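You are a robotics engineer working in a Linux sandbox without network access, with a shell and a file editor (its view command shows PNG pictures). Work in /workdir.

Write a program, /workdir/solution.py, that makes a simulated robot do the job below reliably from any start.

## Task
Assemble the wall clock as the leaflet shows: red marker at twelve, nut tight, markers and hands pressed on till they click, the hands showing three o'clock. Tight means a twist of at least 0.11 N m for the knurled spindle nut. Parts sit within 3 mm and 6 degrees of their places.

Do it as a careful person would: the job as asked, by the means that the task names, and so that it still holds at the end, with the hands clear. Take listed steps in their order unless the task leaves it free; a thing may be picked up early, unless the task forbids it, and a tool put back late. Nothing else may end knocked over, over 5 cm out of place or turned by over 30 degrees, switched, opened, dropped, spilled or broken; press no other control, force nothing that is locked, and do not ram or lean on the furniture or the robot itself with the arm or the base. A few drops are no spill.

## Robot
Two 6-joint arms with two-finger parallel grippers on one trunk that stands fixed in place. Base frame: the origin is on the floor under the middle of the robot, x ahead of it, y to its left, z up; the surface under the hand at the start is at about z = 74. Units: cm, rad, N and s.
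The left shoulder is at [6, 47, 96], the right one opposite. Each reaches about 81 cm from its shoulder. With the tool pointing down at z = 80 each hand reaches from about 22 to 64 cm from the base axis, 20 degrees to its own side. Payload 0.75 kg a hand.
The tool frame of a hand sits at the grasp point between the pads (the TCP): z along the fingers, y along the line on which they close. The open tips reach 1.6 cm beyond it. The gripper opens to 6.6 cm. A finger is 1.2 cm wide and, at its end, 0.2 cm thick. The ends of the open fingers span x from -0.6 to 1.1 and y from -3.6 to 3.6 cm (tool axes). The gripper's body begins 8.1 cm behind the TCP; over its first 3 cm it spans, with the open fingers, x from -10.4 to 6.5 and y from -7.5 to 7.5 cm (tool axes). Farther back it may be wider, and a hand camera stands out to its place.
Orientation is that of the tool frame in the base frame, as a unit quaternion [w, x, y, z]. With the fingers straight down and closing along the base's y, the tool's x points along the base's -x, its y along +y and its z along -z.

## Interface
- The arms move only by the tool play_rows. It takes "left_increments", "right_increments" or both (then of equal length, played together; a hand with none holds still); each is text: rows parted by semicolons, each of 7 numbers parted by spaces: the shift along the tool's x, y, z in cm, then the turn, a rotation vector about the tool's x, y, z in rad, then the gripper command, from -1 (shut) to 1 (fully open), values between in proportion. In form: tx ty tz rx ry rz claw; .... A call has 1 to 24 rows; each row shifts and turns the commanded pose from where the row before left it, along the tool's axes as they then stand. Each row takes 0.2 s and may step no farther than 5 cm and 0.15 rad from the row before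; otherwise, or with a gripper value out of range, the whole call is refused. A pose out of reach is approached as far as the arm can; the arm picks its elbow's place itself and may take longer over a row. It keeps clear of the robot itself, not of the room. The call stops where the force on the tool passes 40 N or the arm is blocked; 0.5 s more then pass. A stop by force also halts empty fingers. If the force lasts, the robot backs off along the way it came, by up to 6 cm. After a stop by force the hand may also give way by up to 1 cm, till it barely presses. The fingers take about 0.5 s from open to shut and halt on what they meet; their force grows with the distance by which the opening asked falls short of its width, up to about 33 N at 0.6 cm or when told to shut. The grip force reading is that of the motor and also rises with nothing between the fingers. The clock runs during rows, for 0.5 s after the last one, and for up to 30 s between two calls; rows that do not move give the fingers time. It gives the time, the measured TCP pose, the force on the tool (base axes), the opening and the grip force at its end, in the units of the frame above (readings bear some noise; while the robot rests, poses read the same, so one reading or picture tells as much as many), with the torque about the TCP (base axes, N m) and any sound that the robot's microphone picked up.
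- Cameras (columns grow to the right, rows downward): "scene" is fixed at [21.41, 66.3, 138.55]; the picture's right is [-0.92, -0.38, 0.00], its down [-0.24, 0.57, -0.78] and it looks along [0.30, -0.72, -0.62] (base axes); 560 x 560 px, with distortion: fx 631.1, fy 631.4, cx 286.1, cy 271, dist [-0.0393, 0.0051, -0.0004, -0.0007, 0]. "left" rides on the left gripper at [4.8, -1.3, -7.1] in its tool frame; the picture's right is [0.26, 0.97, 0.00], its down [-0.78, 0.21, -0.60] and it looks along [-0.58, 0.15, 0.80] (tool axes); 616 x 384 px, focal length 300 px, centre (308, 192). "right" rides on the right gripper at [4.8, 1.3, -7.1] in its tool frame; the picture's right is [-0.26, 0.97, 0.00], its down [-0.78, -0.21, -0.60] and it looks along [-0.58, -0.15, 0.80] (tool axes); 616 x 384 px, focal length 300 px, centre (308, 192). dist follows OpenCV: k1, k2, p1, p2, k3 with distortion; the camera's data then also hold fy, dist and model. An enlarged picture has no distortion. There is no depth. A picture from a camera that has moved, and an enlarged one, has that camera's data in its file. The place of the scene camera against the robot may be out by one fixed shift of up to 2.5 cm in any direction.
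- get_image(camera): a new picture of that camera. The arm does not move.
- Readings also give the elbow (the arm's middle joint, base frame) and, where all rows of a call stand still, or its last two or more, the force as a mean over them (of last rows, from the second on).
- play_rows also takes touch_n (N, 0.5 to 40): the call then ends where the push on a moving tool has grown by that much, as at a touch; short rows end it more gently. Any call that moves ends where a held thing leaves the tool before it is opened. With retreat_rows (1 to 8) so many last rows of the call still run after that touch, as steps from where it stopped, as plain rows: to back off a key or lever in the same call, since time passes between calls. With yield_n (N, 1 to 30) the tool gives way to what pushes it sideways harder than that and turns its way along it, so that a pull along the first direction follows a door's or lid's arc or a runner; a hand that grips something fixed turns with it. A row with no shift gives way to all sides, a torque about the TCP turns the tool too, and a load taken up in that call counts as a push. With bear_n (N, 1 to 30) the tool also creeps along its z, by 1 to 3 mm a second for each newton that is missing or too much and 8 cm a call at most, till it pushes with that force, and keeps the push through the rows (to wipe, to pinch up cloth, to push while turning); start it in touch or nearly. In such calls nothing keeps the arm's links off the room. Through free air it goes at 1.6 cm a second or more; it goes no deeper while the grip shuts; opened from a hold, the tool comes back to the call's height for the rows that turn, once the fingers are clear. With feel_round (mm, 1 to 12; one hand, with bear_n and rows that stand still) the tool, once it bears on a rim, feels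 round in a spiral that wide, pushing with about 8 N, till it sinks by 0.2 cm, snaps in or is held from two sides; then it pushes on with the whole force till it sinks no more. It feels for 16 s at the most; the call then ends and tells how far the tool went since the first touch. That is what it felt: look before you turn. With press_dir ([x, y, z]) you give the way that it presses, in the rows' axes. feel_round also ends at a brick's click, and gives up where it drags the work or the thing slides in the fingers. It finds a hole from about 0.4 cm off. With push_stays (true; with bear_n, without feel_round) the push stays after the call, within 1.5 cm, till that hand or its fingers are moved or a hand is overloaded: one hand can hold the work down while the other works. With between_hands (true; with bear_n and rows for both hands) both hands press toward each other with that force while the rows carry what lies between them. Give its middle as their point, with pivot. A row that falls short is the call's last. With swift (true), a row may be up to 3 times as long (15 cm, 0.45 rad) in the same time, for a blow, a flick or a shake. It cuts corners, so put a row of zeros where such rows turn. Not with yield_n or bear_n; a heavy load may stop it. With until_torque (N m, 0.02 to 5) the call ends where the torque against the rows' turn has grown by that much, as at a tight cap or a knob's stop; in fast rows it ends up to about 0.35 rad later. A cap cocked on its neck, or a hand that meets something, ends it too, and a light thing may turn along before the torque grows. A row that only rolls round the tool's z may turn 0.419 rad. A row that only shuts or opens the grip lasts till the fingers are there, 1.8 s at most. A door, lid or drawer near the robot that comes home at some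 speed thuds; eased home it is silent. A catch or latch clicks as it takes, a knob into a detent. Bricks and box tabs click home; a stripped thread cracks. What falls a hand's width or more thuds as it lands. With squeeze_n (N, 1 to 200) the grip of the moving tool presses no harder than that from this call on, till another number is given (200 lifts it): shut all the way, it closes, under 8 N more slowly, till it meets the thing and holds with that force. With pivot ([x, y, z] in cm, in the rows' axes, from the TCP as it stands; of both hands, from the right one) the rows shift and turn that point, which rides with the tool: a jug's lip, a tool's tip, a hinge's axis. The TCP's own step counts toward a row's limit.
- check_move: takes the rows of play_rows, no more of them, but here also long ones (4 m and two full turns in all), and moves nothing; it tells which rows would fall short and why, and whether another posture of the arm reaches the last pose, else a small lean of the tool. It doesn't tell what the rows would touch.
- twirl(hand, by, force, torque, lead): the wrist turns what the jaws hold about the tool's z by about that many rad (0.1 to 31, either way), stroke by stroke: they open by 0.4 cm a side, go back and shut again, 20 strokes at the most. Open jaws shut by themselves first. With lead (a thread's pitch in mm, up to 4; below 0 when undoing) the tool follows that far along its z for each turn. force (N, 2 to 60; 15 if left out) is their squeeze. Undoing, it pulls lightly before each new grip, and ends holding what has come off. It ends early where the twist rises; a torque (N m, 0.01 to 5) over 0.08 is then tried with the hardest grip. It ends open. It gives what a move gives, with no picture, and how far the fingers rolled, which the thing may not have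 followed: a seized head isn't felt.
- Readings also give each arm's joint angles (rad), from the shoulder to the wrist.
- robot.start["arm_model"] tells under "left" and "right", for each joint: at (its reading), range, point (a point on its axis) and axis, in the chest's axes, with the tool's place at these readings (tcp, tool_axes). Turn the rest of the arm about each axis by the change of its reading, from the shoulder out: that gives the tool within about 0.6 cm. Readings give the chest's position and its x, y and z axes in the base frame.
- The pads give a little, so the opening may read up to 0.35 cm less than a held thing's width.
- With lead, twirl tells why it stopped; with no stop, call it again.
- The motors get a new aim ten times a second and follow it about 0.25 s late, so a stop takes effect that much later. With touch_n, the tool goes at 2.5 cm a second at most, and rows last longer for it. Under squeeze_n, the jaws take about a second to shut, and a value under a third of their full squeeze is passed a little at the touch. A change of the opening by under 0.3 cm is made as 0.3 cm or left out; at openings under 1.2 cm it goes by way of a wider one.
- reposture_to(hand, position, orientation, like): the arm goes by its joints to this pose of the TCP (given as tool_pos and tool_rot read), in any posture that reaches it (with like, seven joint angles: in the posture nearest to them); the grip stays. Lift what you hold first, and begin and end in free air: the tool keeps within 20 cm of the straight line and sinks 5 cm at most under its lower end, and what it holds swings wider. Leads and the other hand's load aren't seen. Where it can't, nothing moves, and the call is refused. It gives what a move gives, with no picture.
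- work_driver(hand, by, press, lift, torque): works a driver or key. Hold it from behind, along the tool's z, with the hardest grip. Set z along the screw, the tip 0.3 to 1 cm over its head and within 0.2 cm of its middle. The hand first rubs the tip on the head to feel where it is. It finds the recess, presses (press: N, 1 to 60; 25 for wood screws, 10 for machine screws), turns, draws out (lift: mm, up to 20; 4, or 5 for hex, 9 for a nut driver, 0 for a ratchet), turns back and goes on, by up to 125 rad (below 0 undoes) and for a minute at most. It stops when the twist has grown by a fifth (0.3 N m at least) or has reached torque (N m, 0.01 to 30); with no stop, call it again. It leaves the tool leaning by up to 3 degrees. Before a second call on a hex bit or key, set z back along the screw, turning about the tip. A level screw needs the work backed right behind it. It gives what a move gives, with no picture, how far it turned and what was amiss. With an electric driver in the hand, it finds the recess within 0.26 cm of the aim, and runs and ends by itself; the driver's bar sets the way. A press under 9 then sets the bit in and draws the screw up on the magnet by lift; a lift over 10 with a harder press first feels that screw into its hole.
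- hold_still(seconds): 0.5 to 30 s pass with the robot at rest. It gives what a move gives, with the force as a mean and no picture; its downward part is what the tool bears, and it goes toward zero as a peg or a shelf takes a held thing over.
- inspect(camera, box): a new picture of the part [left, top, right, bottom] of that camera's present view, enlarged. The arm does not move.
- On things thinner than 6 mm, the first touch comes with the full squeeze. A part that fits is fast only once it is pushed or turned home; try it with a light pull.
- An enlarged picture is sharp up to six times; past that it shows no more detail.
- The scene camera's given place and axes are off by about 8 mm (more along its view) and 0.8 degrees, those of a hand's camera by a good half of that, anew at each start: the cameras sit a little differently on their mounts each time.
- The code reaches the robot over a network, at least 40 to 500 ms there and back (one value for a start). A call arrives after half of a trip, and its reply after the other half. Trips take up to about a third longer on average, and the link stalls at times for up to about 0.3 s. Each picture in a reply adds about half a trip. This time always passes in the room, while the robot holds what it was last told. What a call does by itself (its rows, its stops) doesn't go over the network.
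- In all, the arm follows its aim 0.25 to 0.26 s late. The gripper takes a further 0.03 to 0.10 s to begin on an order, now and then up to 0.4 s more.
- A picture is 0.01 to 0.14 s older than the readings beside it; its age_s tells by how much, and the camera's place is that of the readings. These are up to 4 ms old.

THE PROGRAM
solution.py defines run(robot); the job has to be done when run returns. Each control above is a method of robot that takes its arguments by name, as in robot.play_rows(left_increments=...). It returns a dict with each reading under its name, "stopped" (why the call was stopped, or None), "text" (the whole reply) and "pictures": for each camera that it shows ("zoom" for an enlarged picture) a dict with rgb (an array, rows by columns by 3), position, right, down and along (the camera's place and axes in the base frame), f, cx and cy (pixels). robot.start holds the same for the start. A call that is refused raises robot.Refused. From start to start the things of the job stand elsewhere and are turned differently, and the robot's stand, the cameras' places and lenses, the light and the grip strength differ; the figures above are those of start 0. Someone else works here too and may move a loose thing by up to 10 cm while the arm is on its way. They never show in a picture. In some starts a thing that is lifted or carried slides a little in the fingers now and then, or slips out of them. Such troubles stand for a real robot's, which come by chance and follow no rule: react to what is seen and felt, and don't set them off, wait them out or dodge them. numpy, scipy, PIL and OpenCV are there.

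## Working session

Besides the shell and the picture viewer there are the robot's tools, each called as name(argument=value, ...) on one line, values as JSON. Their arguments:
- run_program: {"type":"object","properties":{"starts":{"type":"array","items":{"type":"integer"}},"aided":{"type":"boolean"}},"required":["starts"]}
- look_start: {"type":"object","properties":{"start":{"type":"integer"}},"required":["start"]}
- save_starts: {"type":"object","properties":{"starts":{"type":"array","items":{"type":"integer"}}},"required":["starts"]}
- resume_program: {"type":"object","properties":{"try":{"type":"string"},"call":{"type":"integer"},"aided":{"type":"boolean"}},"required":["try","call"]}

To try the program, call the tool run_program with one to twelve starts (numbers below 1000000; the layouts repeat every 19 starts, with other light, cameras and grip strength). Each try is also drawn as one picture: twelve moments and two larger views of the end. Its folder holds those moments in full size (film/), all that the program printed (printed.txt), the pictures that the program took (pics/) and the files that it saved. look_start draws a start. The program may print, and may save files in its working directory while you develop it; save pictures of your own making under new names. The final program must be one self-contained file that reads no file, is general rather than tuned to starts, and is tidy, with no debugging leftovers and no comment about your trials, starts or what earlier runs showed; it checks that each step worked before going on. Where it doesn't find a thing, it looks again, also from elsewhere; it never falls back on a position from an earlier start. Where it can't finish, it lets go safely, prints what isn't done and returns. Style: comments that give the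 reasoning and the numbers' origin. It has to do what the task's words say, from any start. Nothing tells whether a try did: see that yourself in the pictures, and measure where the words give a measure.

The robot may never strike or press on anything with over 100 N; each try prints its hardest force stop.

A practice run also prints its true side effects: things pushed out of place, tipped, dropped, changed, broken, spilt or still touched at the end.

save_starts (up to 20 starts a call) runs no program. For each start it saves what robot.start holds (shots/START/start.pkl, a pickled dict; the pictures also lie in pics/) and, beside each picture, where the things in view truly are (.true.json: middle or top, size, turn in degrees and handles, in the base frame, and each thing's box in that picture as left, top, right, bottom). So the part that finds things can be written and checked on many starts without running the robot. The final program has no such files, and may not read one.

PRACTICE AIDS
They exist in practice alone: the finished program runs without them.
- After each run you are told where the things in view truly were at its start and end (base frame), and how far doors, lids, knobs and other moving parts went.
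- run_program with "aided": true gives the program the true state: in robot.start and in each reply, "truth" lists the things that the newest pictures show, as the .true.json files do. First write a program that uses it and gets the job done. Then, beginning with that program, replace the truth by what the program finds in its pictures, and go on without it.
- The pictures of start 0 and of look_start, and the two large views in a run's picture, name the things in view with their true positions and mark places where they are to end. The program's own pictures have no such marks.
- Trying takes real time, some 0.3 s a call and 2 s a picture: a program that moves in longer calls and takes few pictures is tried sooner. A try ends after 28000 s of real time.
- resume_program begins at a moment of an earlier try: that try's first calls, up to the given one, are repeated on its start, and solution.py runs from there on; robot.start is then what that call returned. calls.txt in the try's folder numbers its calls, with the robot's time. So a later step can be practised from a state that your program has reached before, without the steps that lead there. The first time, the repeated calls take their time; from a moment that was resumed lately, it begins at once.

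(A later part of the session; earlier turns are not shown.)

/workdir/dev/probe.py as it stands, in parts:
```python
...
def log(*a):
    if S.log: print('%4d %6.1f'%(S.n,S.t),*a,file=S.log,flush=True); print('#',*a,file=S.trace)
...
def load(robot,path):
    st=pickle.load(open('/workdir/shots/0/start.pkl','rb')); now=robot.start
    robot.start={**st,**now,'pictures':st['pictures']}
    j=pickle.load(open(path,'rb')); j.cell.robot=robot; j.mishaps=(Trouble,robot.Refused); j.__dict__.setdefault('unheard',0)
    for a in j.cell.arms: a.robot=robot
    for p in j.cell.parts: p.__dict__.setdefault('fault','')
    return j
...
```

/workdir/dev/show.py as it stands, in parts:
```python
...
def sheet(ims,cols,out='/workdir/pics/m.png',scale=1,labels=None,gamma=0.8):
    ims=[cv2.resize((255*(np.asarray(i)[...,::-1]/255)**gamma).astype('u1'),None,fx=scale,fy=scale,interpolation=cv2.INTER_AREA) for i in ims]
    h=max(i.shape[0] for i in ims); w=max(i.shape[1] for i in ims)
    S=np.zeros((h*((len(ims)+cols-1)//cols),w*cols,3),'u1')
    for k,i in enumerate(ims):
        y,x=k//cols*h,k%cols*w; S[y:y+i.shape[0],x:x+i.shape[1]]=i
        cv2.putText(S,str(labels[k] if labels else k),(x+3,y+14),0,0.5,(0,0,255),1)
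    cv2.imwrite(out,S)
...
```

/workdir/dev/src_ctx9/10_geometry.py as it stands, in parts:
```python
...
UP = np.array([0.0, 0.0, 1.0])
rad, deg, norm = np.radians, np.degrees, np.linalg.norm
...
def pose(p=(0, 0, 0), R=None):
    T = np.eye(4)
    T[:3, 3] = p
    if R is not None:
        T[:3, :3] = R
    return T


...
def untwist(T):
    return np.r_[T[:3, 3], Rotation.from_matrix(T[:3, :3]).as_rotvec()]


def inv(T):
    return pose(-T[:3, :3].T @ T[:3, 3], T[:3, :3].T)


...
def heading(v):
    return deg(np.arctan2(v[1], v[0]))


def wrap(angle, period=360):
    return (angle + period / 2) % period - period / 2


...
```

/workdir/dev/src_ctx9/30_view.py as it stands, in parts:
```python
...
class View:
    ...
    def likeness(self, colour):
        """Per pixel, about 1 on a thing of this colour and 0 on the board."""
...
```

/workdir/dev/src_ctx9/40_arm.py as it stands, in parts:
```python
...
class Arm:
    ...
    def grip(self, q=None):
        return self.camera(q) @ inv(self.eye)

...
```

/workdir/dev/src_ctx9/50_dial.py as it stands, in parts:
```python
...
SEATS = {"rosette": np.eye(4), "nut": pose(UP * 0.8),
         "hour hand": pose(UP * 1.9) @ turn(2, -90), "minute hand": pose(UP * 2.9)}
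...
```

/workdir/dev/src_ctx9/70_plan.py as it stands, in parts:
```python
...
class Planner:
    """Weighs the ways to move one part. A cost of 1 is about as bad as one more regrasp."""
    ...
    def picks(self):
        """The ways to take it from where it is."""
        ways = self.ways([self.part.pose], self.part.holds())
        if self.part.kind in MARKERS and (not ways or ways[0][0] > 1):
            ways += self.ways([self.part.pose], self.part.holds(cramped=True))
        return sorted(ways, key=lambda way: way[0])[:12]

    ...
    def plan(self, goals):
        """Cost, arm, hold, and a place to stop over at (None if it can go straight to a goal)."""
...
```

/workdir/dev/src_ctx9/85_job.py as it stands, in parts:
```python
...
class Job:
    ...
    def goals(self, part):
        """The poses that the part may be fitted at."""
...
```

run_program(starts=[38,40,44,47,49,53,54])

```text
start 38: the program ran to its end; ended at 1178 s after 929 calls; force stops 0; side effects: none; picture: runs/047_start38/film.png
truly, at the start (base frame, cm): terrazzo clock dial middle [49.3, -5.9, 78.0], turned -91.0 degrees; centre rosette middle [61.9, 10.0, 76.3], turned -91.0 degrees; round hour marker middle [41.8, 10.1, 75.7], turned -31.0 degrees; round hour marker middle [46.0, 31.8, 75.7], turned 119.0 degrees; yellow square hour marker middle [51.6, 23.0, 76.6], turned -91.0 degrees; round hour marker middle [50.4, 8.4, 75.7], turned 13.0 degrees; round hour marker middle [51.5, 17.8, 76.6], turned -91.0 degrees; green square hour marker middle [51.1, -24.4, 76.6], turned -91.0 degrees; round hour marker middle [41.1, -21.5, 75.7], turned -43.0 degrees; round hour marker middle [40.0, -28.5, 75.7], turned -66.0 degrees; blue square hour marker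 middle [37.9, 17.8, 75.8], turned -143.0 degrees; round hour marker middle [54.4, -31.9, 75.7], turned -90.0 degrees; round hour marker middle [51.0, -34.8, 76.6], turned -91.0 degrees; red square hour marker middle [42.0, -37.3, 75.8], turned -66.0 degrees; knurled spindle nut middle [62.0, 18.5, 76.4], turned -91.0 degrees; short hour hand middle [62.5, -20.3, 76.3], turned -56.0 degrees
truly, at the end (base frame, cm): terrazzo clock dial middle [49.3, -5.9, 78.0], turned -91.0 degrees; centre rosette middle [49.3, -5.8, 77.9], turned 29.0 degrees; round hour marker middle [53.9, 1.9, 77.7], turned 116.0 degrees; round hour marker middle [41.4, -10.3, 77.7], turned 101.0 degrees; yellow square hour marker middle [49.2, -14.9, 77.7], turned -91.0 degrees; round hour marker middle [57.1, -1.4, 77.7], turned -95.0 degrees; round hour marker middle [41.5, -1.3, 77.7], turned -91.0 degrees; green square hour marker middle [40.3, -5.8, 77.7], turned 179.0 degrees; round hour marker middle [57.0, -10.4, 77.7], turned -117.0 degrees; round hour marker middle [44.9, 2.0, 77.7], turned 168.0 degrees; blue square hour marker middle [49.4, 3.1, 77.7], turned 91.0 degrees; round hour marker middle [44.7, -13.6, 77.7], turned -83.0 degrees; round hour marker middle [53.7, -13.7, 77.7], turned -131.0 degrees; red square hour marker middle [58.3, -6.0, 77.7], turned -91.0 degrees; knurled spindle nut middle [49.3, -5.9, 78.8], turned -48.0 degrees; short hour hand middle [49.3, -7.4, 79.9], turned -90.0 degrees
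The clock is assembled and shows three o'clock.

start 40: the program ran to its end; ended at 1353 s after 942 calls; force stops 0; side effects: none; picture: runs/047_start40/film.png
truly, at the start (base frame, cm): terrazzo clock dial middle [48.9, -5.4, 78.0], turned -88.0 degrees; centre rosette middle [61.0, 10.9, 76.3], turned -88.0 degrees; round hour marker middle [38.8, 8.3, 75.7], turned 24.0 degrees; round hour marker middle [40.5, 29.2, 75.7], turned -36.0 degrees; yellow square hour marker middle [51.6, 26.9, 75.8], turned 10.0 degrees; round hour marker middle [50.4, 13.1, 76.6], turned -88.0 degrees; round hour marker middle [54.0, 18.7, 75.7], turned 85.0 degrees; green square hour marker middle [51.6, -20.6, 75.8], turned -172.0 degrees; round hour marker middle [45.2, -20.9, 75.7], turned 92.0 degrees; round hour marker middle [41.1, -28.4, 75.7], turned 92.0 degrees; blue square hour marker middle [40.1, 17.2, 75.8], turned -20.0 degrees; round hour marker middle [58.5, -31.0, 75.7], turned 33.0 degrees; round hour marker middle [51.7, -34.3, 76.6], turned -88.0 degrees; red square hour marker middle [46.2, -34.4, 76.6], turned -88.0 degrees; knurled spindle nut middle [60.8, 19.4, 76.4], turned -88.0 degrees; short hour hand middle [62.7, -19.3, 76.3], turned -53.0 degrees
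truly, at the end (base frame, cm): terrazzo clock dial middle [49.0, -5.4, 78.0], turned -88.0 degrees; centre rosette middle [49.0, -5.3, 77.9], turned -10.0 degrees; round hour marker middle [41.0, -1.1, 77.7], turned 178.0 degrees; round hour marker middle [53.2, 2.6, 77.7], turned -167.0 degrees; yellow square hour marker middle [49.2, -14.4, 77.7], turned -88.0 degrees; round hour marker middle [44.2, 2.3, 77.7], turned -95.0 degrees; round hour marker middle [56.6, -0.6, 77.7], turned 179.0 degrees; green square hour marker middle [40.0, -5.6, 77.7], turned -179.0 degrees; round hour marker middle [41.3, -10.1, 77.7], turned 148.0 degrees; round hour marker middle [56.9, -9.6, 77.7], turned -114.0 degrees; blue square hour marker middle [48.7, 3.6, 77.7], turned 93.0 degrees; round hour marker middle [44.7, -13.3, 77.7], turned 161.0 degrees; round hour marker middle [53.7, -13.0, 77.7], turned -6.0 degrees; red square hour marker middle [58.0, -5.1, 77.7], turned -178.0 degrees; knurled spindle nut middle [49.0, -5.4, 78.8], turned -152.0 degrees; short hour hand middle [49.1, -6.9, 79.9], turned -86.0 degrees
The clock is assembled and shows three o'clock.

start 44: the program ran to its end; ended at 1328 s after 1037 calls; force stops 0; side effects: none; picture: runs/047_start44/film.png
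truly, at the start (base frame, cm): terrazzo clock dial middle [44.9, 1.4, 78.0], turned 2.0 degrees; centre rosette middle [61.6, 13.9, 76.3], turned -90.0 degrees; round hour marker middle [45.6, 16.3, 76.6], turned -90.0 degrees; round hour marker middle [47.7, 31.3, 75.7], turned -98.0 degrees; yellow square hour marker middle [53.1, 30.1, 75.8], turned 153.0 degrees; round hour marker middle [51.1, 16.3, 76.6], turned -90.0 degrees; round hour marker middle [55.4, 24.5, 75.7], turned -34.0 degrees; green square hour marker middle [51.2, -17.2, 75.8], turned 176.0 degrees; round hour marker middle [38.6, -17.7, 75.7], turned 143.0 degrees; round hour marker middle [41.9, -21.2, 75.7], turned 143.0 degrees; blue square hour marker middle [38.6, 20.6, 75.8], turned 150.0 degrees; round hour marker middle [51.2, -25.9, 76.6], turned -90.0 degrees; round hour marker middle [54.6, -30.5, 75.7], turned -15.0 degrees; red square hour marker middle [45.7, -31.1, 76.6], turned -90.0 degrees; knurled spindle nut middle [61.6, 22.4, 76.4], turned -90.0 degrees; short hour hand middle [62.6, -16.4, 76.3], turned -55.0 degrees
truly, at the end (base frame, cm): terrazzo clock dial middle [44.9, 1.4, 78.0], turned 2.0 degrees; centre rosette middle [44.9, 1.4, 77.9], turned 4.0 degrees; round hour marker middle [52.6, 6.2, 77.7], turned -140.0 degrees; round hour marker middle [40.7, -6.5, 77.7], turned -175.0 degrees; yellow square hour marker middle [53.9, 1.7, 77.7], turned 93.0 degrees; round hour marker middle [37.3, -3.3, 77.7], turned -144.0 degrees; round hour marker middle [49.2, 9.4, 77.7], turned 51.0 degrees; green square hour marker middle [45.2, -7.6, 77.7], turned -88.0 degrees; round hour marker middle [40.2, 9.1, 77.7], turned -153.0 degrees; round hour marker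 middle [52.8, -2.8, 77.7], turned 102.0 degrees; blue square hour marker middle [35.9, 1.2, 77.7], turned 91.0 degrees; round hour marker middle [37.0, 5.7, 77.7], turned -99.0 degrees; round hour marker middle [49.7, -6.2, 77.7], turned -167.0 degrees; red square hour marker middle [44.6, 10.4, 77.7], turned -88.0 degrees; knurled spindle nut middle [44.9, 1.4, 78.8], turned -165.0 degrees; short hour hand middle [46.4, 1.5, 79.9], turned 1.0 degrees
Trying again (round): it is no longer where it was
The clock is assembled and shows three o'clock.

start 47: the program ran to its end; ended at 1284 s after 1026 calls; force stops 0; side effects: none; picture: runs/047_start47/film.png
truly, at the start (base frame, cm): terrazzo clock dial middle [43.3, -6.3, 77.9], turned 6.0 degrees; centre rosette middle [67.3, 6.8, 76.3], turned -91.0 degrees; round hour marker middle [47.1, 8.8, 75.7], turned -71.0 degrees; round hour marker middle [47.5, 27.5, 75.7], turned 97.0 degrees; yellow square hour marker middle [62.3, 24.1, 75.8], turned 62.0 degrees; round hour marker middle [56.8, 9.4, 76.6], turned -91.0 degrees; round hour marker middle [61.8, 16.5, 75.7], turned -120.0 degrees; green square hour marker middle [56.5, -27.6, 76.6], turned -91.0 degrees; round hour marker middle [42.3, -28.8, 75.7], turned -20.0 degrees; round hour marker middle [43.1, -32.1, 75.7], turned 1.0 degrees; blue square hour marker middle [47.7, 18.9, 75.8], turned 95.0 degrees; round hour marker middle [56.4, -32.8, 76.6], turned -91.0 degrees; round hour marker middle [56.4, -38.0, 76.6], turned -91.0 degrees; red square hour marker middle [43.3, -36.2, 75.8], turned 40.0 degrees; knurled spindle nut middle [67.4, 15.3, 76.4], turned -91.0 degrees; short hour hand middle [67.9, -23.4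, 76.3], turned -56.0 degrees
truly, at the end (base frame, cm): terrazzo clock dial middle [43.1, -6.3, 77.9], turned 7.0 degrees; centre rosette middle [43.1, -6.3, 77.7], turned -67.0 degrees; round hour marker middle [34.9, -2.7, 77.3], turned 158.0 degrees; round hour marker middle [50.4, -1.0, 77.8], turned -177.0 degrees; yellow square hour marker middle [52.1, -5.3, 77.9], turned 97.0 degrees; round hour marker middle [46.7, 1.9, 77.7], turned -31.0 degrees; round hour marker middle [48.5, -13.6, 77.7], turned -78.0 degrees; green square hour marker middle [44.2, -15.3, 77.6], turned -83.0 degrees; round hour marker middle [39.6, -14.6, 77.4], turned -177.0 degrees; blue square hour marker middle [34.2, -7.3, 77.3], turned -84.0 degrees; round hour marker middle [51.4, -9.9, 77.8], turned -26.0 degrees; round hour marker middle [37.8, 0.9, 77.4], turned -23.0 degrees; red square hour marker middle [42.1, 2.6, 77.5], turned -172.0 degrees; knurled spindle nut middle [43.1, -6.3, 78.6], turned -70.0 degrees; short hour hand middle [44.6, -6.1, 79.8], turned 7.0 degrees; long minute hand middle [42.8, -3.5, 80.9], turned 6.0 degrees
The clock is assembled and shows three o'clock.

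start 49: the program ran to its end; ended at 1290 s after 992 calls; force stops 0; side effects: none; picture: runs/047_start49/film.png
truly, at the start (base frame, cm): terrazzo clock dial middle [49.9, -8.4, 78.0], turned -90.0 degrees; centre rosette middle [62.4, 7.6, 76.3], turned -90.0 degrees; round hour marker middle [43.5, 7.9, 75.7], turned 179.0 degrees; round hour marker middle [45.8, 24.6, 75.7], turned -43.0 degrees; yellow square hour marker middle [57.6, 20.5, 75.8], turned -179.0 degrees; round hour marker middle [53.9, 6.5, 75.7], turned -77.0 degrees; round hour marker middle [51.9, 15.3, 76.6], turned -90.0 degrees; green square hour marker middle [51.9, -26.9, 76.6], turned -90.0 degrees; round hour marker middle [46.4, -26.9, 76.6], turned -90.0 degrees; round hour marker middle [43.4, -28.7, 75.7], turned -35.0 degrees; blue square hour marker middle [38.4, 19.1, 75.8], turned 26.0 degrees; round hour marker middle [57.8, -32.4, 75.7], turned -24.0 degrees; round hour marker middle [58.4, -37.2, 75.7], turned -34.0 degrees; red square hour marker middle [46.4, -37.3, 76.6], turned -90.0 degrees; knurled spindle nut middle [62.4, 16.1, 76.4], turned -90.0 degrees; short hour hand middle [63.3, -22.6, 76.3], turned -55.0 degrees
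truly, at the end (base frame, cm): terrazzo clock dial middle [49.9, -8.4, 78.0], turned -90.0 degrees; centre rosette middle [49.9, -8.4, 77.9], turned -125.0 degrees; yellow square hour marker middle [49.9, -17.4, 77.7], turned -89.0 degrees; round hour marker middle [45.4, -16.2, 77.7], turned -120.0 degrees; round hour marker middle [54.4, -0.6, 77.7], turned -27.0 degrees; round hour marker middle [54.4, -16.2, 77.7], turned -138.0 degrees; round hour marker middle [57.7, -3.9, 77.7], turned -138.0 degrees; round hour marker middle [57.7, -12.9, 77.7], turned -141.0 degrees; red square hour marker middle [58.9, -8.4, 77.7], turned 180.0 degrees; knurled spindle nut middle [49.9, -8.4, 78.8], turned -105.0 degrees; short hour hand middle [50.0, -9.9, 79.9], turned -87.0 degrees; long minute hand middle [52.7, -8.4, 81.0], turned -90.0 degrees; clock work board middle [53.9, -8.4, 75.2], turned -90.0 degrees
The clock is assembled and shows three o'clock.

start 53: the program ran to its end; ended at 1344 s after 897 calls; force stops 0; side effects: none; picture: runs/047_start53/film.png
truly, at the start (base frame, cm): terrazzo clock dial middle [47.1, -2.5, 78.0], turned 169.0 degrees; centre rosette middle [66.8, 13.0, 76.3], turned -89.0 degrees; round hour marker middle [45.4, 16.5, 75.7], turned -169.0 degrees; round hour marker middle [52.2, 33.7, 75.7], turned -135.0 degrees; yellow square hour marker middle [59.3, 24.4, 75.8], turned -124.0 degrees; round hour marker middle [56.3, 15.4, 76.6], turned -89.0 degrees; round hour marker middle [56.2, 20.6, 76.6], turned -89.0 degrees; green square hour marker middle [56.6, -21.6, 76.6], turned -89.0 degrees; round hour marker middle [46.7, -24.1, 75.7], turned 133.0 degrees; round hour marker middle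 [43.1, -26.5, 75.7], turned -172.0 degrees; blue square hour marker middle [41.3, 21.4, 75.8], turned 59.0 degrees; round hour marker middle [56.6, -26.8, 76.6], turned -89.0 degrees; round hour marker middle [59.4, -35.1, 75.7], turned -79.0 degrees; red square hour marker middle [47.9, -28.5, 75.8], turned -103.0 degrees; knurled spindle nut middle [66.7, 21.5, 76.4], turned -89.0 degrees; short hour hand middle [67.9, -17.2, 76.3], turned -54.0 degrees
truly, at the end (base frame, cm): terrazzo clock dial middle [47.1, -2.5, 78.0], turned 169.0 degrees; centre rosette middle [47.2, -2.4, 77.9], turned 177.0 degrees; round hour marker middle [53.0, 4.3, 77.7], turned 82.0 degrees; yellow square hour marker middle [38.3, -0.7, 77.7], turned 168.0 degrees; round hour marker middle [38.6, -5.4, 77.7], turned -110.0 degrees; round hour marker middle [41.2, -9.3, 77.7], turned 131.0 degrees; round hour marker middle [53.9, -8.4, 77.7], turned -76.0 degrees; blue square hour marker middle [56.0, -4.2, 77.7], turned -102.0 degrees; round hour marker middle [50.0, -11.0, 77.7], turned -59.0 degrees; round hour marker middle [55.6, 0.5, 77.7], turned -69.0 degrees; red square hour marker middle [45.4, -11.3, 77.7], turned 170.0 degrees; knurled spindle nut middle [47.1, -2.5, 78.8], turned -178.0 degrees; short hour hand middle [45.6, -2.2, 79.9], turned 170.0 degrees; long minute hand middle [46.7, -5.3, 81.0], turned 171.0 degrees
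The clock is assembled and shows three o'clock.

start 54: the program ran to its end; ended at 1250 s after 985 calls; force stops 0; side effects: none; picture: runs/047_start54/film.png
truly, at the start (base frame, cm): terrazzo clock dial middle [39.4, -0.5, 77.9], turned 8.0 degrees; centre rosette middle [61.5, 15.1, 76.3], turned -90.0 degrees; round hour marker middle [44.8, 13.6, 75.7], turned -133.0 degrees; round hour marker middle [45.3, 32.0, 75.7], turned 143.0 degrees; yellow square hour marker middle [54.1, 28.6, 75.8], turned 112.0 degrees; round hour marker middle [51.0, 17.6, 76.6], turned -90.0 degrees; round hour marker middle [51.0, 22.8, 76.6], turned -90.0 degrees; green square hour marker middle [50.7, -19.4, 76.6], turned -90.0 degrees; round hour marker middle [36.2, -19.5, 75.7], turned 150.0 degrees; round hour marker middle [39.1, -25.1, 75.7], turned 80.0 degrees; blue square hour marker middle [39.9, 19.4, 75.8], turned -47.0 degrees; round hour marker middle [50.7, -24.6, 76.6], turned -90.0 degrees; round hour marker middle [53.6, -32.4, 75.7], turned -73.0 degrees; red square hour marker middle [39.6, -29.1, 75.8], turned -101.0 degrees; knurled spindle nut middle [61.5, 23.6, 76.4], turned -90.0 degrees; short hour hand middle [62.1, -15.2, 76.3], turned -55.0 degrees
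truly, at the end (base frame, cm): terrazzo clock dial middle [39.3, -0.5, 77.9], turned 8.0 degrees; centre rosette middle [39.3, -0.5, 77.8], turned -78.0 degrees; round hour marker middle [31.0, 2.9, 77.4], turned 33.0 degrees; round hour marker middle [42.7, 7.9, 77.7], turned -126.0 degrees; yellow square hour marker middle [48.2, 0.7, 77.8], turned 99.0 degrees; round hour marker middle [46.4, 5.0, 77.8], turned -66.0 degrees; green square hour marker middle [40.5, -9.4, 77.6], turned -171.0 degrees; round hour marker middle [47.6, -3.9, 77.8], turned -37.0 degrees; round hour marker middle [35.9, -8.8, 77.5], turned 161.0 degrees; blue square hour marker middle [30.4, -1.7, 77.4], turned 98.0 degrees; round hour marker middle [33.8, 6.6, 77.5], turned -97.0 degrees; red square hour marker middle [38.1, 8.4, 77.6], turned -171.0 degrees; knurled spindle nut middle [39.3, -0.5, 78.7], turned -74.0 degrees; short hour hand middle [40.8, -0.2, 79.8], turned 11.0 degrees; long minute hand middle [38.8, 2.3, 80.9], turned 8.0 degrees
Trying again (square): it has turned in the fingers
Trying again (hour hand): the fingers shut to 0.0 cm
The clock is assembled and shows three o'clock.
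```

```bash
cd /workdir; ls runs/047_start38; ls runs/047_start38/pics | tail -5; ls runs/047_start38/film; tail -5 runs/047_start38/calls.txt | cut -c1-200
cat > /tmp/last.py <<'EOF'
import sys; sys.path.insert(0,'/workdir/dev')
from show import *
from PIL import Image
ims=[];lab=[]
for d in sorted(glob.glob('/workdir/runs/'+sys.argv[1]+'_*/')):
    fs=[f for f in sorted(glob.glob(d+'pics/*.png'),key=lambda f:int(os.path.basename(f).split('_')[0])) if 'zoom' not in f]
    ims.append(np.array(Image.open(fs[-1]).convert('RGB'))); lab.append(d[14:-1])
sheet(ims,3,scale=0.75,labels=lab)
EOF
python3 /tmp/last.py 047
```

```text
calls.txt
film
film.png
pics
printed.txt
solution.py
979_zoom.png
986_right.json
986_right.png
987_zoom.json
987_zoom.png
00_0s.png
01_34s.png
02_90s.png
03_131s.png
04_183s.png
05_270s.png
06_415s.png
07_582s.png
08_718s.png
09_839s.png
10_1032s.png
11_1178s.png
925 1173.0 s play_rows
926 1174.4 s play_rows
927 1174.5 s get_image
928 1174.9 s inspect
929 1178.4 s play_rows
```

View /workdir/pics/m.png

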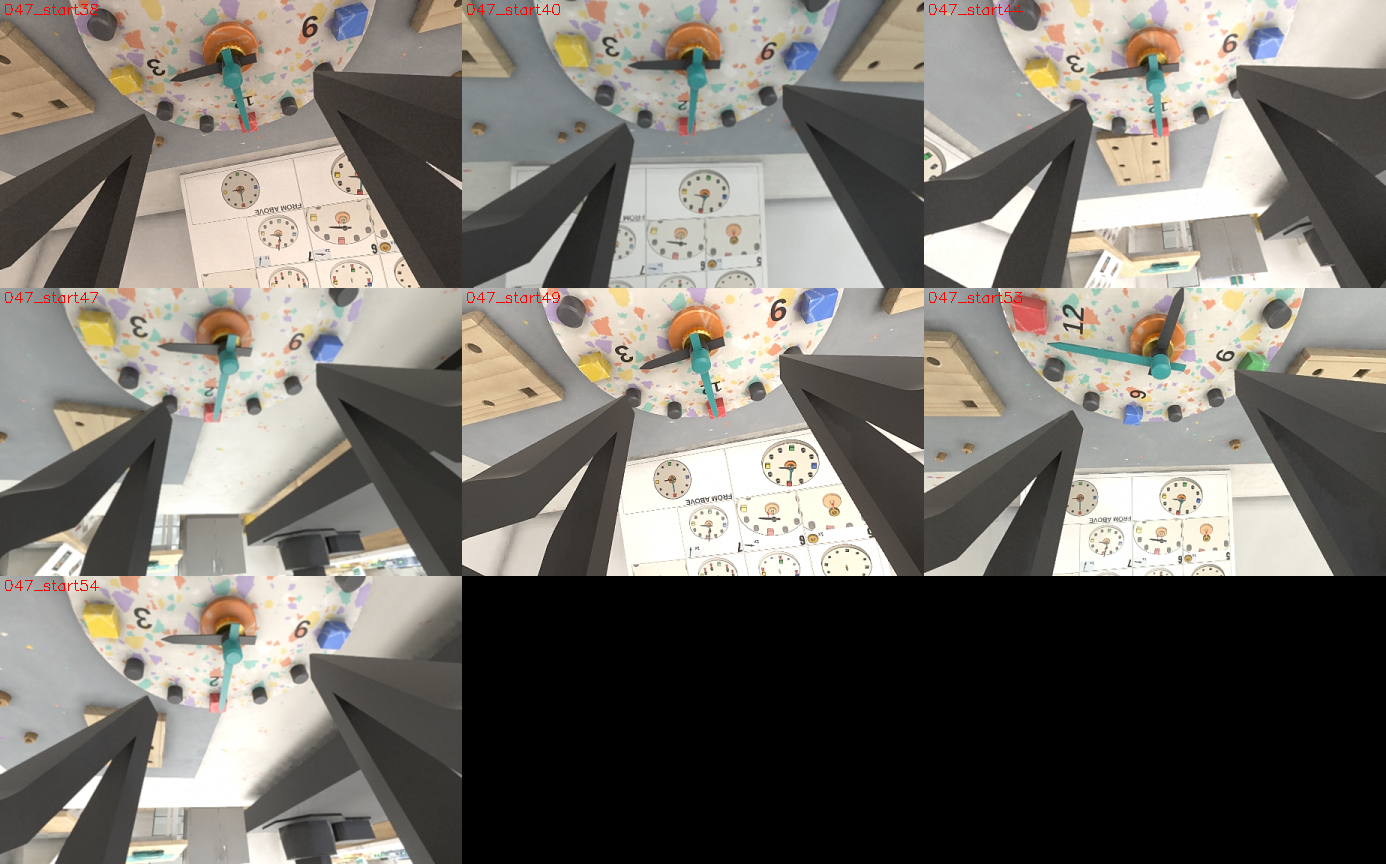

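```bash
cd /workdir; python3 - <<'EOF'
import glob,re
for f in sorted(glob.glob('runs/04[1-6]_*/log.txt')):
    L=open(f).read().split('\n'); out=[]
    for i,l in enumerate(L):
        if 'HEARD' in l and any('hand' in m and 'FIT' in m for m in L[:i]):
            ih=[m for m in L[:i] if 'inhand' in m][-1]; mv=[m for m in L[:i] if ' move ' in m][-1]
            g=[m for m in L[i:] if 'gauge' in m][:1]; pr=[m for m in L[i:] if 'press' in m][:1]
            en=[m for m in L[:i] if 'enter' in m][-1]
            out.append('%s %s inh %s en %s %s | g %s'%(mv.split()[4][0],mv.split()[6][0],re.findall(r'\[.*?\]',ih)[1],' '.join(en.split()[-8:-2]),' '.join(pr[0].split()[4:]) if pr else '',re.findall(r'\[.*?\]',g[0])[0] if g else ''))
    for o in out: print(f[5:-8],o)
EOF
cat > /tmp/hh.py <<'EOF'
import sys; sys.path.insert(0,'/workdir/dev')
from show import *
for d in sorted(glob.glob('/workdir/runs/04[3-5]_*/')):
    for l in open(d+'log.txt'):
        if 'FIT' in l and 'hand try 1' in l:
            j=pickle.load(open(d+'job_%s.pkl'%l.split()[0],'rb')); c=j.cell
            p=[p for p in c.parts if not p.done][0]; p.tries=1
            if p.pose is None: continue
            cost,arm,hold,stop=Planner(c,p).plan(j.goals(p))
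            f=lambda hold:'yaw %4d tilt %3d'%(wrap(heading(hold[:2,1])-90),deg(np.arcsin(np.cross(hold[:3,1],UP)@hold[:3,2])))
            print(d[14:-1],p.kind[0],'%.2f'%cost,arm.side[0],f(hold),'stop' if stop is not None else '    ','picks:',[('%.2f'%w[0],w[1].side[0],f(w[2])) for w in Planner(c,p).picks()[:1]])
EOF
python3 /tmp/hh.py
```

```text
041_start0 h r inh [ 0.  -1.1 -0.3] en q2 1.23 q4 0.89 tilt 35 [25] sank 3.3 | g [0.01 1.87]
041_start0 m r inh [ 2.   0.4 -1. ] en q2 1.20 q4 0.86 tilt 23 [14] sank 1.3 | g [-0.02  0.02]
041_start10 h r inh [-0.4 -1.4  0. ] en q2 1.48 q4 0.74 tilt 16 [25] sank 2.9 | g [0.02 0.3 ]
041_start10 m r inh [ 1.4  0.7 -1. ] en q2 1.64 q4 0.59 tilt 29 [18] sank 1.5 | g [-0.01 -0.08]
041_start11 h r inh [-2.3 -1.1 -1.7] en q2 1.14 q4 0.97 tilt 17 [25] sank 2.9 | g [0.03 3.13]
041_start11 m r inh [-0.3  0.4  0.1] en q2 1.19 q4 0.92 tilt 20 [18] sank 2.5 | g [0.01 0.27]
041_start2 h r inh [ 1.  -2.4 -0.6] en q2 1.04 q4 1.02 tilt 16 [22] sank 1.6 | g [0.03 1.48]
041_start2 m r inh [ 0.2  0.3 -0.1] en q2 1.19 q4 0.84 tilt 21 [18] sank 1.2 | g [ 0.01 -0.12]
041_start5 h r inh [-0.9 -1.8  0.3] en q2 0.99 q4 1.15 tilt 19 [22] sank 1.9 | g [ 0.02 -0.99]
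041_start5 m r inh [-0.2 -0.7 -0.3] en q2 1.27 q4 0.83 tilt 22 [18] sank 4.4 | g [0.01 0.3 ]
041_start8 h r inh [-1.3  1.8  0.2] en q2 1.72 q4 0.74 tilt 21 [25] sank 3.7 | g [0.03 0.6 ]
041_start8 m r inh [ 2.   1.1 -0.8] en q2 1.74 q4 0.69 tilt 18 [14] sank 2.9 | g [ 0.02 -0.22]
043_start12 h r inh [-1.3 -1.3 -0.5] en q2 1.24 q4 0.87 tilt 16 [18] sank 3.1 | g [0.02 1.03]
043_start12 m r inh [ 0.9 -0.4 -1.1] en q2 1.58 q4 0.50 tilt 39 [18] sank 1.1 | g [0.   0.14]
043_start16 h r inh [ 1.5 -1.1 -0.4] en q2 1.00 q4 1.18 tilt 7 [25] sank 2.2 | g [0.1  0.24]
043_start16 m r inh [-0.8  2.3 -0.9] en q2 1.42 q4 0.97 tilt 51 [22] sank 1.3 | g [ 0.01 -0.32]
043_start17 h r inh [-0.2 -0.6 -0. ] en q2 1.51 q4 1.10 tilt 11 [22] sank 3.8 | g [0.06 0.66]
043_start17 m r inh [1.9 0.  0.7] en q2 1.29 q4 1.34 tilt 14 [18] sank 1.4 | g [-0.03 -0.29]
043_start18 h r inh [-2.1 -1.3 -0.8] en q2 1.17 q4 0.94 tilt 18 [22] sank 3.5 | g [0.03 2.03]
043_start18 m r inh [-1.1  0.1  0.4] en q2 1.18 q4 0.95 tilt 20 [14] sank 2.1 | g [ 0.   -0.15]
043_start4 h r inh [ 1.2 -0.5 -0.1] en q2 1.13 q4 0.95 tilt 18 [22] sank 2.5 | g [-0.   -0.11]
043_start4 m r inh [-0.9  0.3  0.4] en q2 0.99 q4 1.26 tilt 47 [18] sank 0.6 | g [0.01 0.68]
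043_start6 h r inh [-0.4 -0.   0.4] en q2 1.23 q4 0.70 tilt 35 [25] sank 1.6 | g [ 0.01 -0.07]
043_start6 m r inh [-0.4 -0.1  0.2] en q2 1.05 q4 0.96 tilt 37 [18] sank 0.9 | g [-0.   -0.74]
044_start1 h r inh [-0.4 -2.5 -0.3] en q2 1.31 q4 1.17 tilt 12 [22] sank 1.8 | g [0.06 0.19]
044_start1 m r inh [-1.3 -0.2 -0.2] en q2 1.32 q4 1.15 tilt 4 [18] sank 1.2 | g [-0.02  0.12]
044_start14 h r inh [-1.5 -0.4 -0.7] en q2 1.18 q4 1.24 tilt 18 [22] sank 2.8 | g [0.01 1.19]
044_start14 m r inh [0. 0. 0.] en q2 1.09 q4 1.33 tilt 18 [18] sank 0.8 | g [-0.05  0.13]
044_start15 h r inh [ 1.3 -2.5 -1.1] en q2 0.93 q4 1.10 tilt 19 [22] sank 3.6 | g [0.02 0.44]
044_start15 m r inh [-0.4 -0.5 -0.2] en q2 1.33 q4 0.64 tilt 28 [22] sank 4.2 | g [0.01 1.88]
044_start3 h r inh [-1.6 -1.1 -1.1] en q2 1.52 q4 0.61 tilt 28 [25] sank 2.0 | g [-0.01  3.23]
044_start3 m r inh [-1.5 -1.  -0.5] en q2 1.32 q4 0.88 tilt 18 [18] sank 2.4 | g [-0.01 -0.  ]
044_start7 h r inh [ 2.9 -0.7  0.6] en q2 1.05 q4 1.34 tilt 39 [25] sank 2.4 | g [ 0.01 -3.18]
044_start7 m r inh [ 1.5  0.7 -0.2] en q2 1.23 q4 1.03 tilt 12 [14] sank 3.1 | g [-0.04 -0.06]
044_start9 h r inh [ 0.   0.6 -0.1] en q2 1.55 q4 0.65 tilt 26 [18] sank 3.0 | g [0.01 0.1 ]
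044_start9 m r inh [-0.6  0.8 -0.1] en q2 1.45 q4 1.02 tilt 48 [18] sank 0.6 | g [ 0.   -0.91]
045_start21 h r inh [-0.8 -0.7 -0.3] en q2 1.14 q4 0.90 tilt 19 [18] sank 3.3 | g [0.02 2.17]
045_start21 m r inh [ 1.7  0.4 -0.7] en q2 1.14 q4 0.90 tilt 19 [] sank -0.1 | g [ 0.01 -0.22]
045_start24 h r inh [-2.8 -0.7 -1.2] en q2 1.20 q4 0.91 tilt 18 [25] sank 3.7 | g [0.01 2.58]
045_start24 m r inh [-0.4  0.5  0.1] en q2 1.24 q4 0.87 tilt 21 [18] sank 2.6 | g [0.   0.06]
045_start26 h r inh [-0.2  0.6  0.5] en q2 0.95 q4 1.40 tilt 34 [18] sank 1.9 | g [ 0.04 -0.83]
045_start26 m r inh [-3.3 -0.   0.7] en q2 1.21 q4 1.05 tilt 11 [22] sank 3.2 | g [0.01 0.13]
045_start28 h r inh [0.8 0.4 0.4] en q2 1.44 q4 0.98 tilt 44 [22] sank 2.5 | g [0.02 0.69]
045_start28 m r inh [ 0.7 -1.  -0.7] en q2 1.39 q4 1.05 tilt 45 [22] sank -0.1 | g [ 0.01 -0.39]
045_start32 h r inh [-0.3 -1.  -0. ] en q2 1.23 q4 1.03 tilt 34 [22] sank 1.6 | g [ 0.03 -0.27]
045_start32 m r inh [-1.4 -0.2  0.4] en q2 1.34 q4 0.79 tilt 19 [18] sank 1.1 | g [ 0.   -0.05]
046_start35 h l inh [-0.  -0.2  0.5] en q2 1.02 q4 1.17 tilt 20 [25] sank 1.5 | g [ 0.   -0.42]
046_start35 m r inh [-0.2 -0.2  0.2] en q2 1.41 q4 0.85 tilt 39 [18] sank 1.4 | g [0.01 0.09]
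043_start12 h 1.60 r yaw   90 tilt  20      picks: [('0.52', 'r', 'yaw   15 tilt  38')]
043_start12 m 0.13 r yaw   15 tilt  20      picks: [('0.08', 'r', 'yaw   15 tilt  20')]
043_start16 h 1.72 r yaw  120 tilt  29      picks: [('1.58', 'r', 'yaw   59 tilt  29')]
043_start16 m 0.37 r yaw   15 tilt  38      picks: [('0.20', 'r', 'yaw   15 tilt  38')]
043_start17 h 0.84 r yaw   15 tilt  46      picks: [('0.51', 'r', 'yaw   15 tilt  46')]
043_start17 m 0.19 r yaw -165 tilt -20      picks: [('0.08', 'r', 'yaw   15 tilt  20')]
043_start18 h 1.60 r yaw   90 tilt  20      picks: [('0.95', 'r', 'yaw   15 tilt  38')]
043_start18 m 0.15 r yaw   15 tilt  20      picks: [('0.10', 'r', 'yaw -165 tilt -20')]
043_start4 h 3.04 r yaw   59 tilt  38 stop picks: [('1.66', 'r', 'yaw  120 tilt  45')]
043_start4 m 2.63 r yaw  150 tilt  46      picks: [('1.53', 'r', 'yaw   90 tilt  20')]
043_start6 h 1.87 r yaw   59 tilt  29      picks: [('1.58', 'r', 'yaw   59 tilt  29')]
043_start6 m 0.34 r yaw   15 tilt  38      picks: [('0.19', 'r', 'yaw   15 tilt  46')]
044_start1 h 1.66 r yaw   90 tilt  20      picks: [('0.66', 'r', 'yaw   15 tilt  46')]
044_start1 m 0.15 r yaw -165 tilt -20      picks: [('0.08', 'r', 'yaw   15 tilt  20')]
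044_start14 h 1.66 r yaw  105 tilt  20      picks: [('0.67', 'r', 'yaw   15 tilt  46')]
044_start14 m 0.16 r yaw -165 tilt -20      picks: [('0.08', 'r', 'yaw   15 tilt  20')]
044_start15 h 3.32 r yaw   45 tilt  46 stop picks: [('1.84', 'r', 'yaw   45 tilt  46')]
044_start15 m 1.69 r yaw  120 tilt  29      picks: [('1.59', 'r', 'yaw   45 tilt  29')]
044_start3 h 1.74 r yaw   90 tilt  29      picks: [('1.61', 'r', 'yaw   59 tilt  29')]
044_start3 m 1.48 r yaw   15 tilt  30      picks: [('0.58', 'r', 'yaw   15 tilt  46')]
044_start7 h 2.42 r yaw   45 tilt  38      picks: [('1.71', 'r', 'yaw  105 tilt  38')]
044_start7 m 2.93 r yaw   45 tilt  29 stop picks: [('1.59', 'r', 'yaw   45 tilt  29')]
044_start9 h 1.75 r yaw   90 tilt  29      picks: [('1.59', 'r', 'yaw   90 tilt  29')]
044_start9 m 0.82 r yaw   15 tilt  46      picks: [('0.58', 'r', 'yaw   15 tilt  46')]
045_start21 h 1.61 r yaw   90 tilt  20      picks: [('1.38', 'r', 'yaw   15 tilt  38')]
045_start21 m 0.20 r yaw   15 tilt  20      picks: [('0.09', 'r', 'yaw -165 tilt -20')]
045_start24 h 1.60 r yaw   90 tilt  20      picks: [('0.96', 'r', 'yaw   15 tilt  38')]
045_start24 m 0.17 r yaw   15 tilt  20      picks: [('0.10', 'r', 'yaw -165 tilt -20')]
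045_start26 h 2.41 r yaw   45 tilt  38      picks: [('1.70', 'r', 'yaw  105 tilt  38')]
045_start26 m 2.93 r yaw   45 tilt  29 stop picks: [('1.58', 'r', 'yaw   45 tilt  29')]
045_start28 h 1.74 r yaw   90 tilt  29      picks: [('1.58', 'r', 'yaw   90 tilt  29')]
045_start28 m 0.85 r yaw   15 tilt  46      picks: [('0.62', 'r', 'yaw   15 tilt  46')]
045_start32 h 1.69 r yaw   59 tilt  29      picks: [('1.57', 'r', 'yaw  105 tilt  30')]
045_start32 m 0.64 r yaw   15 tilt  20      picks: [('0.24', 'r', 'yaw   15 tilt  46')]
045_start35 h 1.73 r yaw  120 tilt  29      picks: [('1.58', 'r', 'yaw   59 tilt  29')]
```

```bash
cd /workdir; cat > /tmp/hy.py <<'EOF'
import sys; sys.path.insert(0,'/workdir/dev')
from show import *
for d in sorted(glob.glob('/workdir/runs/04[3-5]_*/')):
    if not os.path.exists(d+'pics.pkl'): continue
    L=open(d+'log.txt').read().split('\n'); P=pickle.load(open(d+'pics.pkl','rb'))
    for i,l in enumerate(L):
        if ' enter ' in l and 'hand' in [m for m in L[:i] if 'FIT' in m][-1] and 'inhand' in L[i+1]:
            fit=[m for m in L[:i] if 'FIT' in m][-1]; mv=[m for m in L[:i] if ' move ' in m][-1]
            j=pickle.load(open(d+'job_%s.pkl'%fit.split()[0],'rb')); c=j.cell; arm=c.arms['right' in mv]
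            p=[p for p in c.parts if p.name in fit][0]
            g=[m for m in L[i:] if 'gauge' in m][:1]
            if not g: continue
            final=float(re.findall(r'\[(.*?)\]',g[0])[0].split()[1])
            n=int(L[i+1].split()[0]); k=[k for k,x in enumerate(P) if x[0]==n and x[1]=='hand'][0]
            seat=c.dial.pose@SEATS[p.kind]
            _,_,v,_,T=P[k]; G=arm.grip(v.posture); old=heading((inv(seat)@G@T)[:2,0])
            v.camera=G@arm.eye
            if p.colour!='black': v.maps[p.colour]=np.minimum(v.likeness(p.colour),0.4)
            s,F=p.fit(v,pose((G@T)[:3,3],seat[:3,:3]),[0.2,0.2,0.2,0.3,0.3,10])
            new=heading((inv(seat)@F)[:2,0])
            # hover picture, with the hub's axis as the spindle later shows it
            _,_,h,_,Th=P[k-1]; h.camera=G@arm.eye
            if p.colour!='black': h.maps[p.colour]=np.minimum(h.likeness(p.colour),0.4)
            s2,F2=p.fit(h,pose((G@Th)[:3,3],seat[:3,:3]),[0.2,0.2,0.2,0.3,0.3,10])
            e=lambda T:deg(untwist(inv(seat)@T)[3:]).round(1)
            print(d[14:-1],p.kind[0],'yaw %4d'%wrap(heading(inv(T)[:2,1])-90),'hover',e(G@Th),'hover level %5.1f %.2f'%(e(F2)[2],s2),'| on',e(G@T),'level %5.1f %.2f'%(new,s),'final %5.1f'%final)
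EOF
python3 /tmp/hy.py
```

```text
043_start12 h yaw   96 hover [-0.7  0.3 -0.1] hover level  -0.4 0.95 | on [0.5 1.5 0.6] level  -0.5 0.83 final   1.0
043_start12 m yaw   14 hover [-0.5  0.6  0.2] hover level   0.2 0.89 | on [ 1.3  9.3 -0.6] level  -1.1 0.61 final   0.1
043_start12 m yaw   14 hover [-0.3  0.4 -0.1] hover level  -0.2 0.92 | on [-0.7  9.1 -0.4] level  -3.0 0.57 final   0.1
043_start12 m yaw   14 hover [ 0.4 -0.2  0.1] hover level   0.1 0.98 | on [-0.8 -0.9  0.3] level   0.4 0.93 final   0.1
043_start16 h yaw    0 hover [-0.2 -0.2  0.1] hover level   0.1 1.00 | on [-1.8 -1.2  0.4] level   0.1 0.95 final   0.2
043_start16 m yaw   14 hover [0.8 0.3 0.2] hover level   0.2 0.79 | on [-0.2  6.2 -0.1] level  -1.1 0.39 final  -0.3
043_start16 m yaw   15 hover [ 0.6  0.6 -0.1] hover level  -0.1 0.75 | on [-1.3  5.4 -0.5] level  -4.7 0.45 final  -0.3
043_start16 m yaw   13 hover [ 0.6 -0.6  0.1] hover level   1.3 0.69 | on [-0.2  1.5  1.3] level  -0.6 0.71 final  -0.3
043_start17 h yaw   74 hover [-0.3  0.5  0.4] hover level   0.0 0.96 | on [0.3 0.5 0.5] level   0.1 0.89 final   0.7
043_start17 m yaw -165 hover [-0.1 -0.2 -0.3] hover level  -0.3 0.93 | on [ 1.8  0.3 -0.4] level  -0.3 0.97 final  -0.3
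043_start18 h yaw   90 hover [-0.2  0.2 -0.1] hover level  -0.3 0.93 | on [1.1 2.  1.2] level  -0.4 0.89 final   2.0
043_start18 m yaw   14 hover [-0.2 -0.  -0.1] hover level  -0.1 0.88 | on [ 1.   0.4 -0.1] level  -0.2 0.82 final  -0.1
043_start4 h yaw    0 hover [-0.1  0.5 -0.1] hover level  -0.1 0.98 | on [-1.2 -0.  -0.4] level  -0.3 0.76 final  -0.1
043_start4 m yaw  152 hover [ 0.7  0.  -0.3] hover level  -0.3 0.93 | on [-0.2  0.2  0.1] level  -0.2 0.94 final   0.7
043_start6 h yaw   47 hover [-0.6  0.4  0.1] hover level  -0.2 0.97 | on [-14.2   9.5  12.4] level   1.4 0.40 final  -0.1
043_start6 h yaw   13 hover [-0.5  0.8  0.5] hover level   0.5 0.90 | on [-1.7  2.1  0.2] level   0.1 0.89 final  -0.1
043_start6 h yaw   14 hover [0.  0.7 0.1] hover level   0.2 0.97 | on [ 0.6  5.8 -0.2] level   0.4 0.70 final  -0.1
043_start6 h yaw   14 hover [-0.   0.1 -0.3] hover level  -0.3 0.99 | on [ 0.5  0.2 -0.3] level  -0.3 0.98 final  -0.1
043_start6 m yaw   15 hover [-0.6  0.2 -0.2] hover level  -0.2 0.99 | on [-0.1  0.2 -0.1] level  -0.1 0.87 final  -0.7
044_start1 h yaw   88 hover [ 0.1 -0.2  0.1] hover level   0.3 0.87 | on [2.6 0.  0.5] level   0.5 0.87 final   0.2
044_start1 m yaw -164 hover [ 0.6 -0.3  0.2] hover level   0.2 0.97 | on [ 1.8 -0.9  0. ] level   0.3 0.98 final   0.1
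044_start1 m yaw -164 hover [ 0.7 -0.4 -0.2] hover level  -0.1 0.98 | on [ 1.4 -0.6 -0.2] level  -0.1 0.94 final   0.1
044_start1 m yaw -164 hover [ 0.5 -0.2  0. ] hover level   0.1 0.94 | on [ 1.  -0.5 -0. ] level   0.1 0.95 final   0.1
044_start1 m yaw -163 hover [ 0.3  0.6 -0.2] hover level  -0.1 0.98 | on [-1.   0.4  0. ] level  -0.1 0.96 final   0.1
044_start14 h yaw  104 hover [ 0.3  0.6 -0.2] hover level  -0.8 0.94 | on [0.3 1.9 0.8] level  -0.9 0.82 final   1.2
044_start14 m yaw -164 hover [-0.5  0.2 -0.1] hover level  -0.1 0.90 | on [-0.4  0.2 -0.1] level  -0.1 0.89 final   0.1
044_start15 h yaw -164 hover [ 1.2 -0.4 -0.4] hover level  -0.4 0.99 | on [2.1 2.4 0.4] level   0.2 0.96 final   0.4
044_start15 m yaw  121 hover [ 0.7 -0.4 -0. ] hover level   0.4 1.00 | on [1.  0.1 0.3] level   0.2 0.98 final   1.9
044_start3 h yaw   90 hover [-0.2  0.3  0.8] hover level   0.5 0.90 | on [0.9 1.2 2.5] level   1.0 0.90 final   3.2
044_start3 m yaw   74 hover [-0.2 -0.5 -0.2] hover level   0.3 0.89 | on [1.1 0.5 0.7] level   0.4 0.89 final  -0.0
044_start7 h yaw   44 hover [ 0.7 -0.8 -0.4] hover level   0.5 0.85 | on [-0.2 -2.6 -2.6] level  -0.7 0.88 final  -3.2
044_start7 m yaw -166 hover [ 0.1 -0.4 -0.1] hover level  -0.1 0.95 | on [ 1.7 -0.8 -0.2] level  -0.2 0.98 final  -0.1
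044_start9 h yaw   77 hover [ 0.1 -0.5  0.1] hover level   0.7 0.88 | on [1.7 1.1 3.5] level   2.4 0.89 final   0.1
044_start9 h yaw   76 hover [-0.4  0.2  0. ] hover level  -0.2 0.99 | on [-3.3  1.5  0.4] level  -1.3 0.96 final   0.1
044_start9 h yaw   76 hover [-0.3 -0.2  0.3] hover level   0.4 0.97 | on [-0.9 -0.1  0.4] level   0.5 0.96 final   0.1
044_start9 m yaw   13 hover [ 0.  -0.5 -0.1] hover level   0.1 0.90 | on [0.2 0.4 0.4] level  -0.4 0.87 final  -0.9
045_start21 h yaw   92 hover [-0.6 -0.7  0.2] hover level   0.8 0.97 | on [-1.5 -0.8  0.4] level   1.1 0.92 final   2.2
045_start21 h yaw   91 hover [-0.3  0.3 -0.1] hover level  -0.4 0.92 | on [0.3 1.  0.4] level  -0.4 0.89 final   2.2
045_start24 h yaw   90 hover [ 0.3  0.2 -0. ] hover level  -0.2 0.93 | on [1.  2.5 2. ] level  -0.2 0.89 final   2.6
045_start24 m yaw   14 hover [ 0.  -0.2  0.3] hover level   0.3 0.89 | on [0.3 0.4 0.3] level   0.3 0.82 final   0.1
045_start26 h yaw   44 hover [ 0.7 -0.7  0.2] hover level   0.7 1.00 | on [ 0.6  0.  -0.1] level  -0.6 0.68 final  -0.8
045_start26 m yaw -166 hover [ 0.1 -0.3 -0.1] hover level   0.1 0.99 | on [-3.2 -1.2 -0.1] level   0.1 0.99 final   0.1
045_start28 h yaw  105 hover [-0.6 -0.6 -0.2] hover level   1.3 0.97 | on [-0.8 -1.  -1. ] level   1.4 0.88 final   0.7
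045_start28 m yaw   15 hover [-0.4  0.7 -0.2] hover level  -0.4 0.99 | on [-1.1 -0.5 -0.3] level  -0.1 0.97 final  -0.4
045_start32 h yaw   58 hover [-0.7 -0.2  0.2] hover level   0.5 1.00 | on [-4.7  2.4  1. ] level  -1.2 0.96 final  -0.3
045_start32 h yaw   58 hover [ 0.8 -0.   0. ] hover level   0.2 1.00 | on [ 1.8 -0.3  0.3] level  -0.5 0.74 final  -0.3
045_start32 m yaw   14 hover [-0.5  0.7  0.2] hover level   0.3 0.94 | on [-2.  -1.2  0.2] level   0.3 0.90 final  -0.1
045_start32 m yaw   14 hover [ 0.2  0.5 -0.1] hover level  -0.1 0.91 | on [1.6 0.7 0.1] level   0.0 0.81 final  -0.1
```

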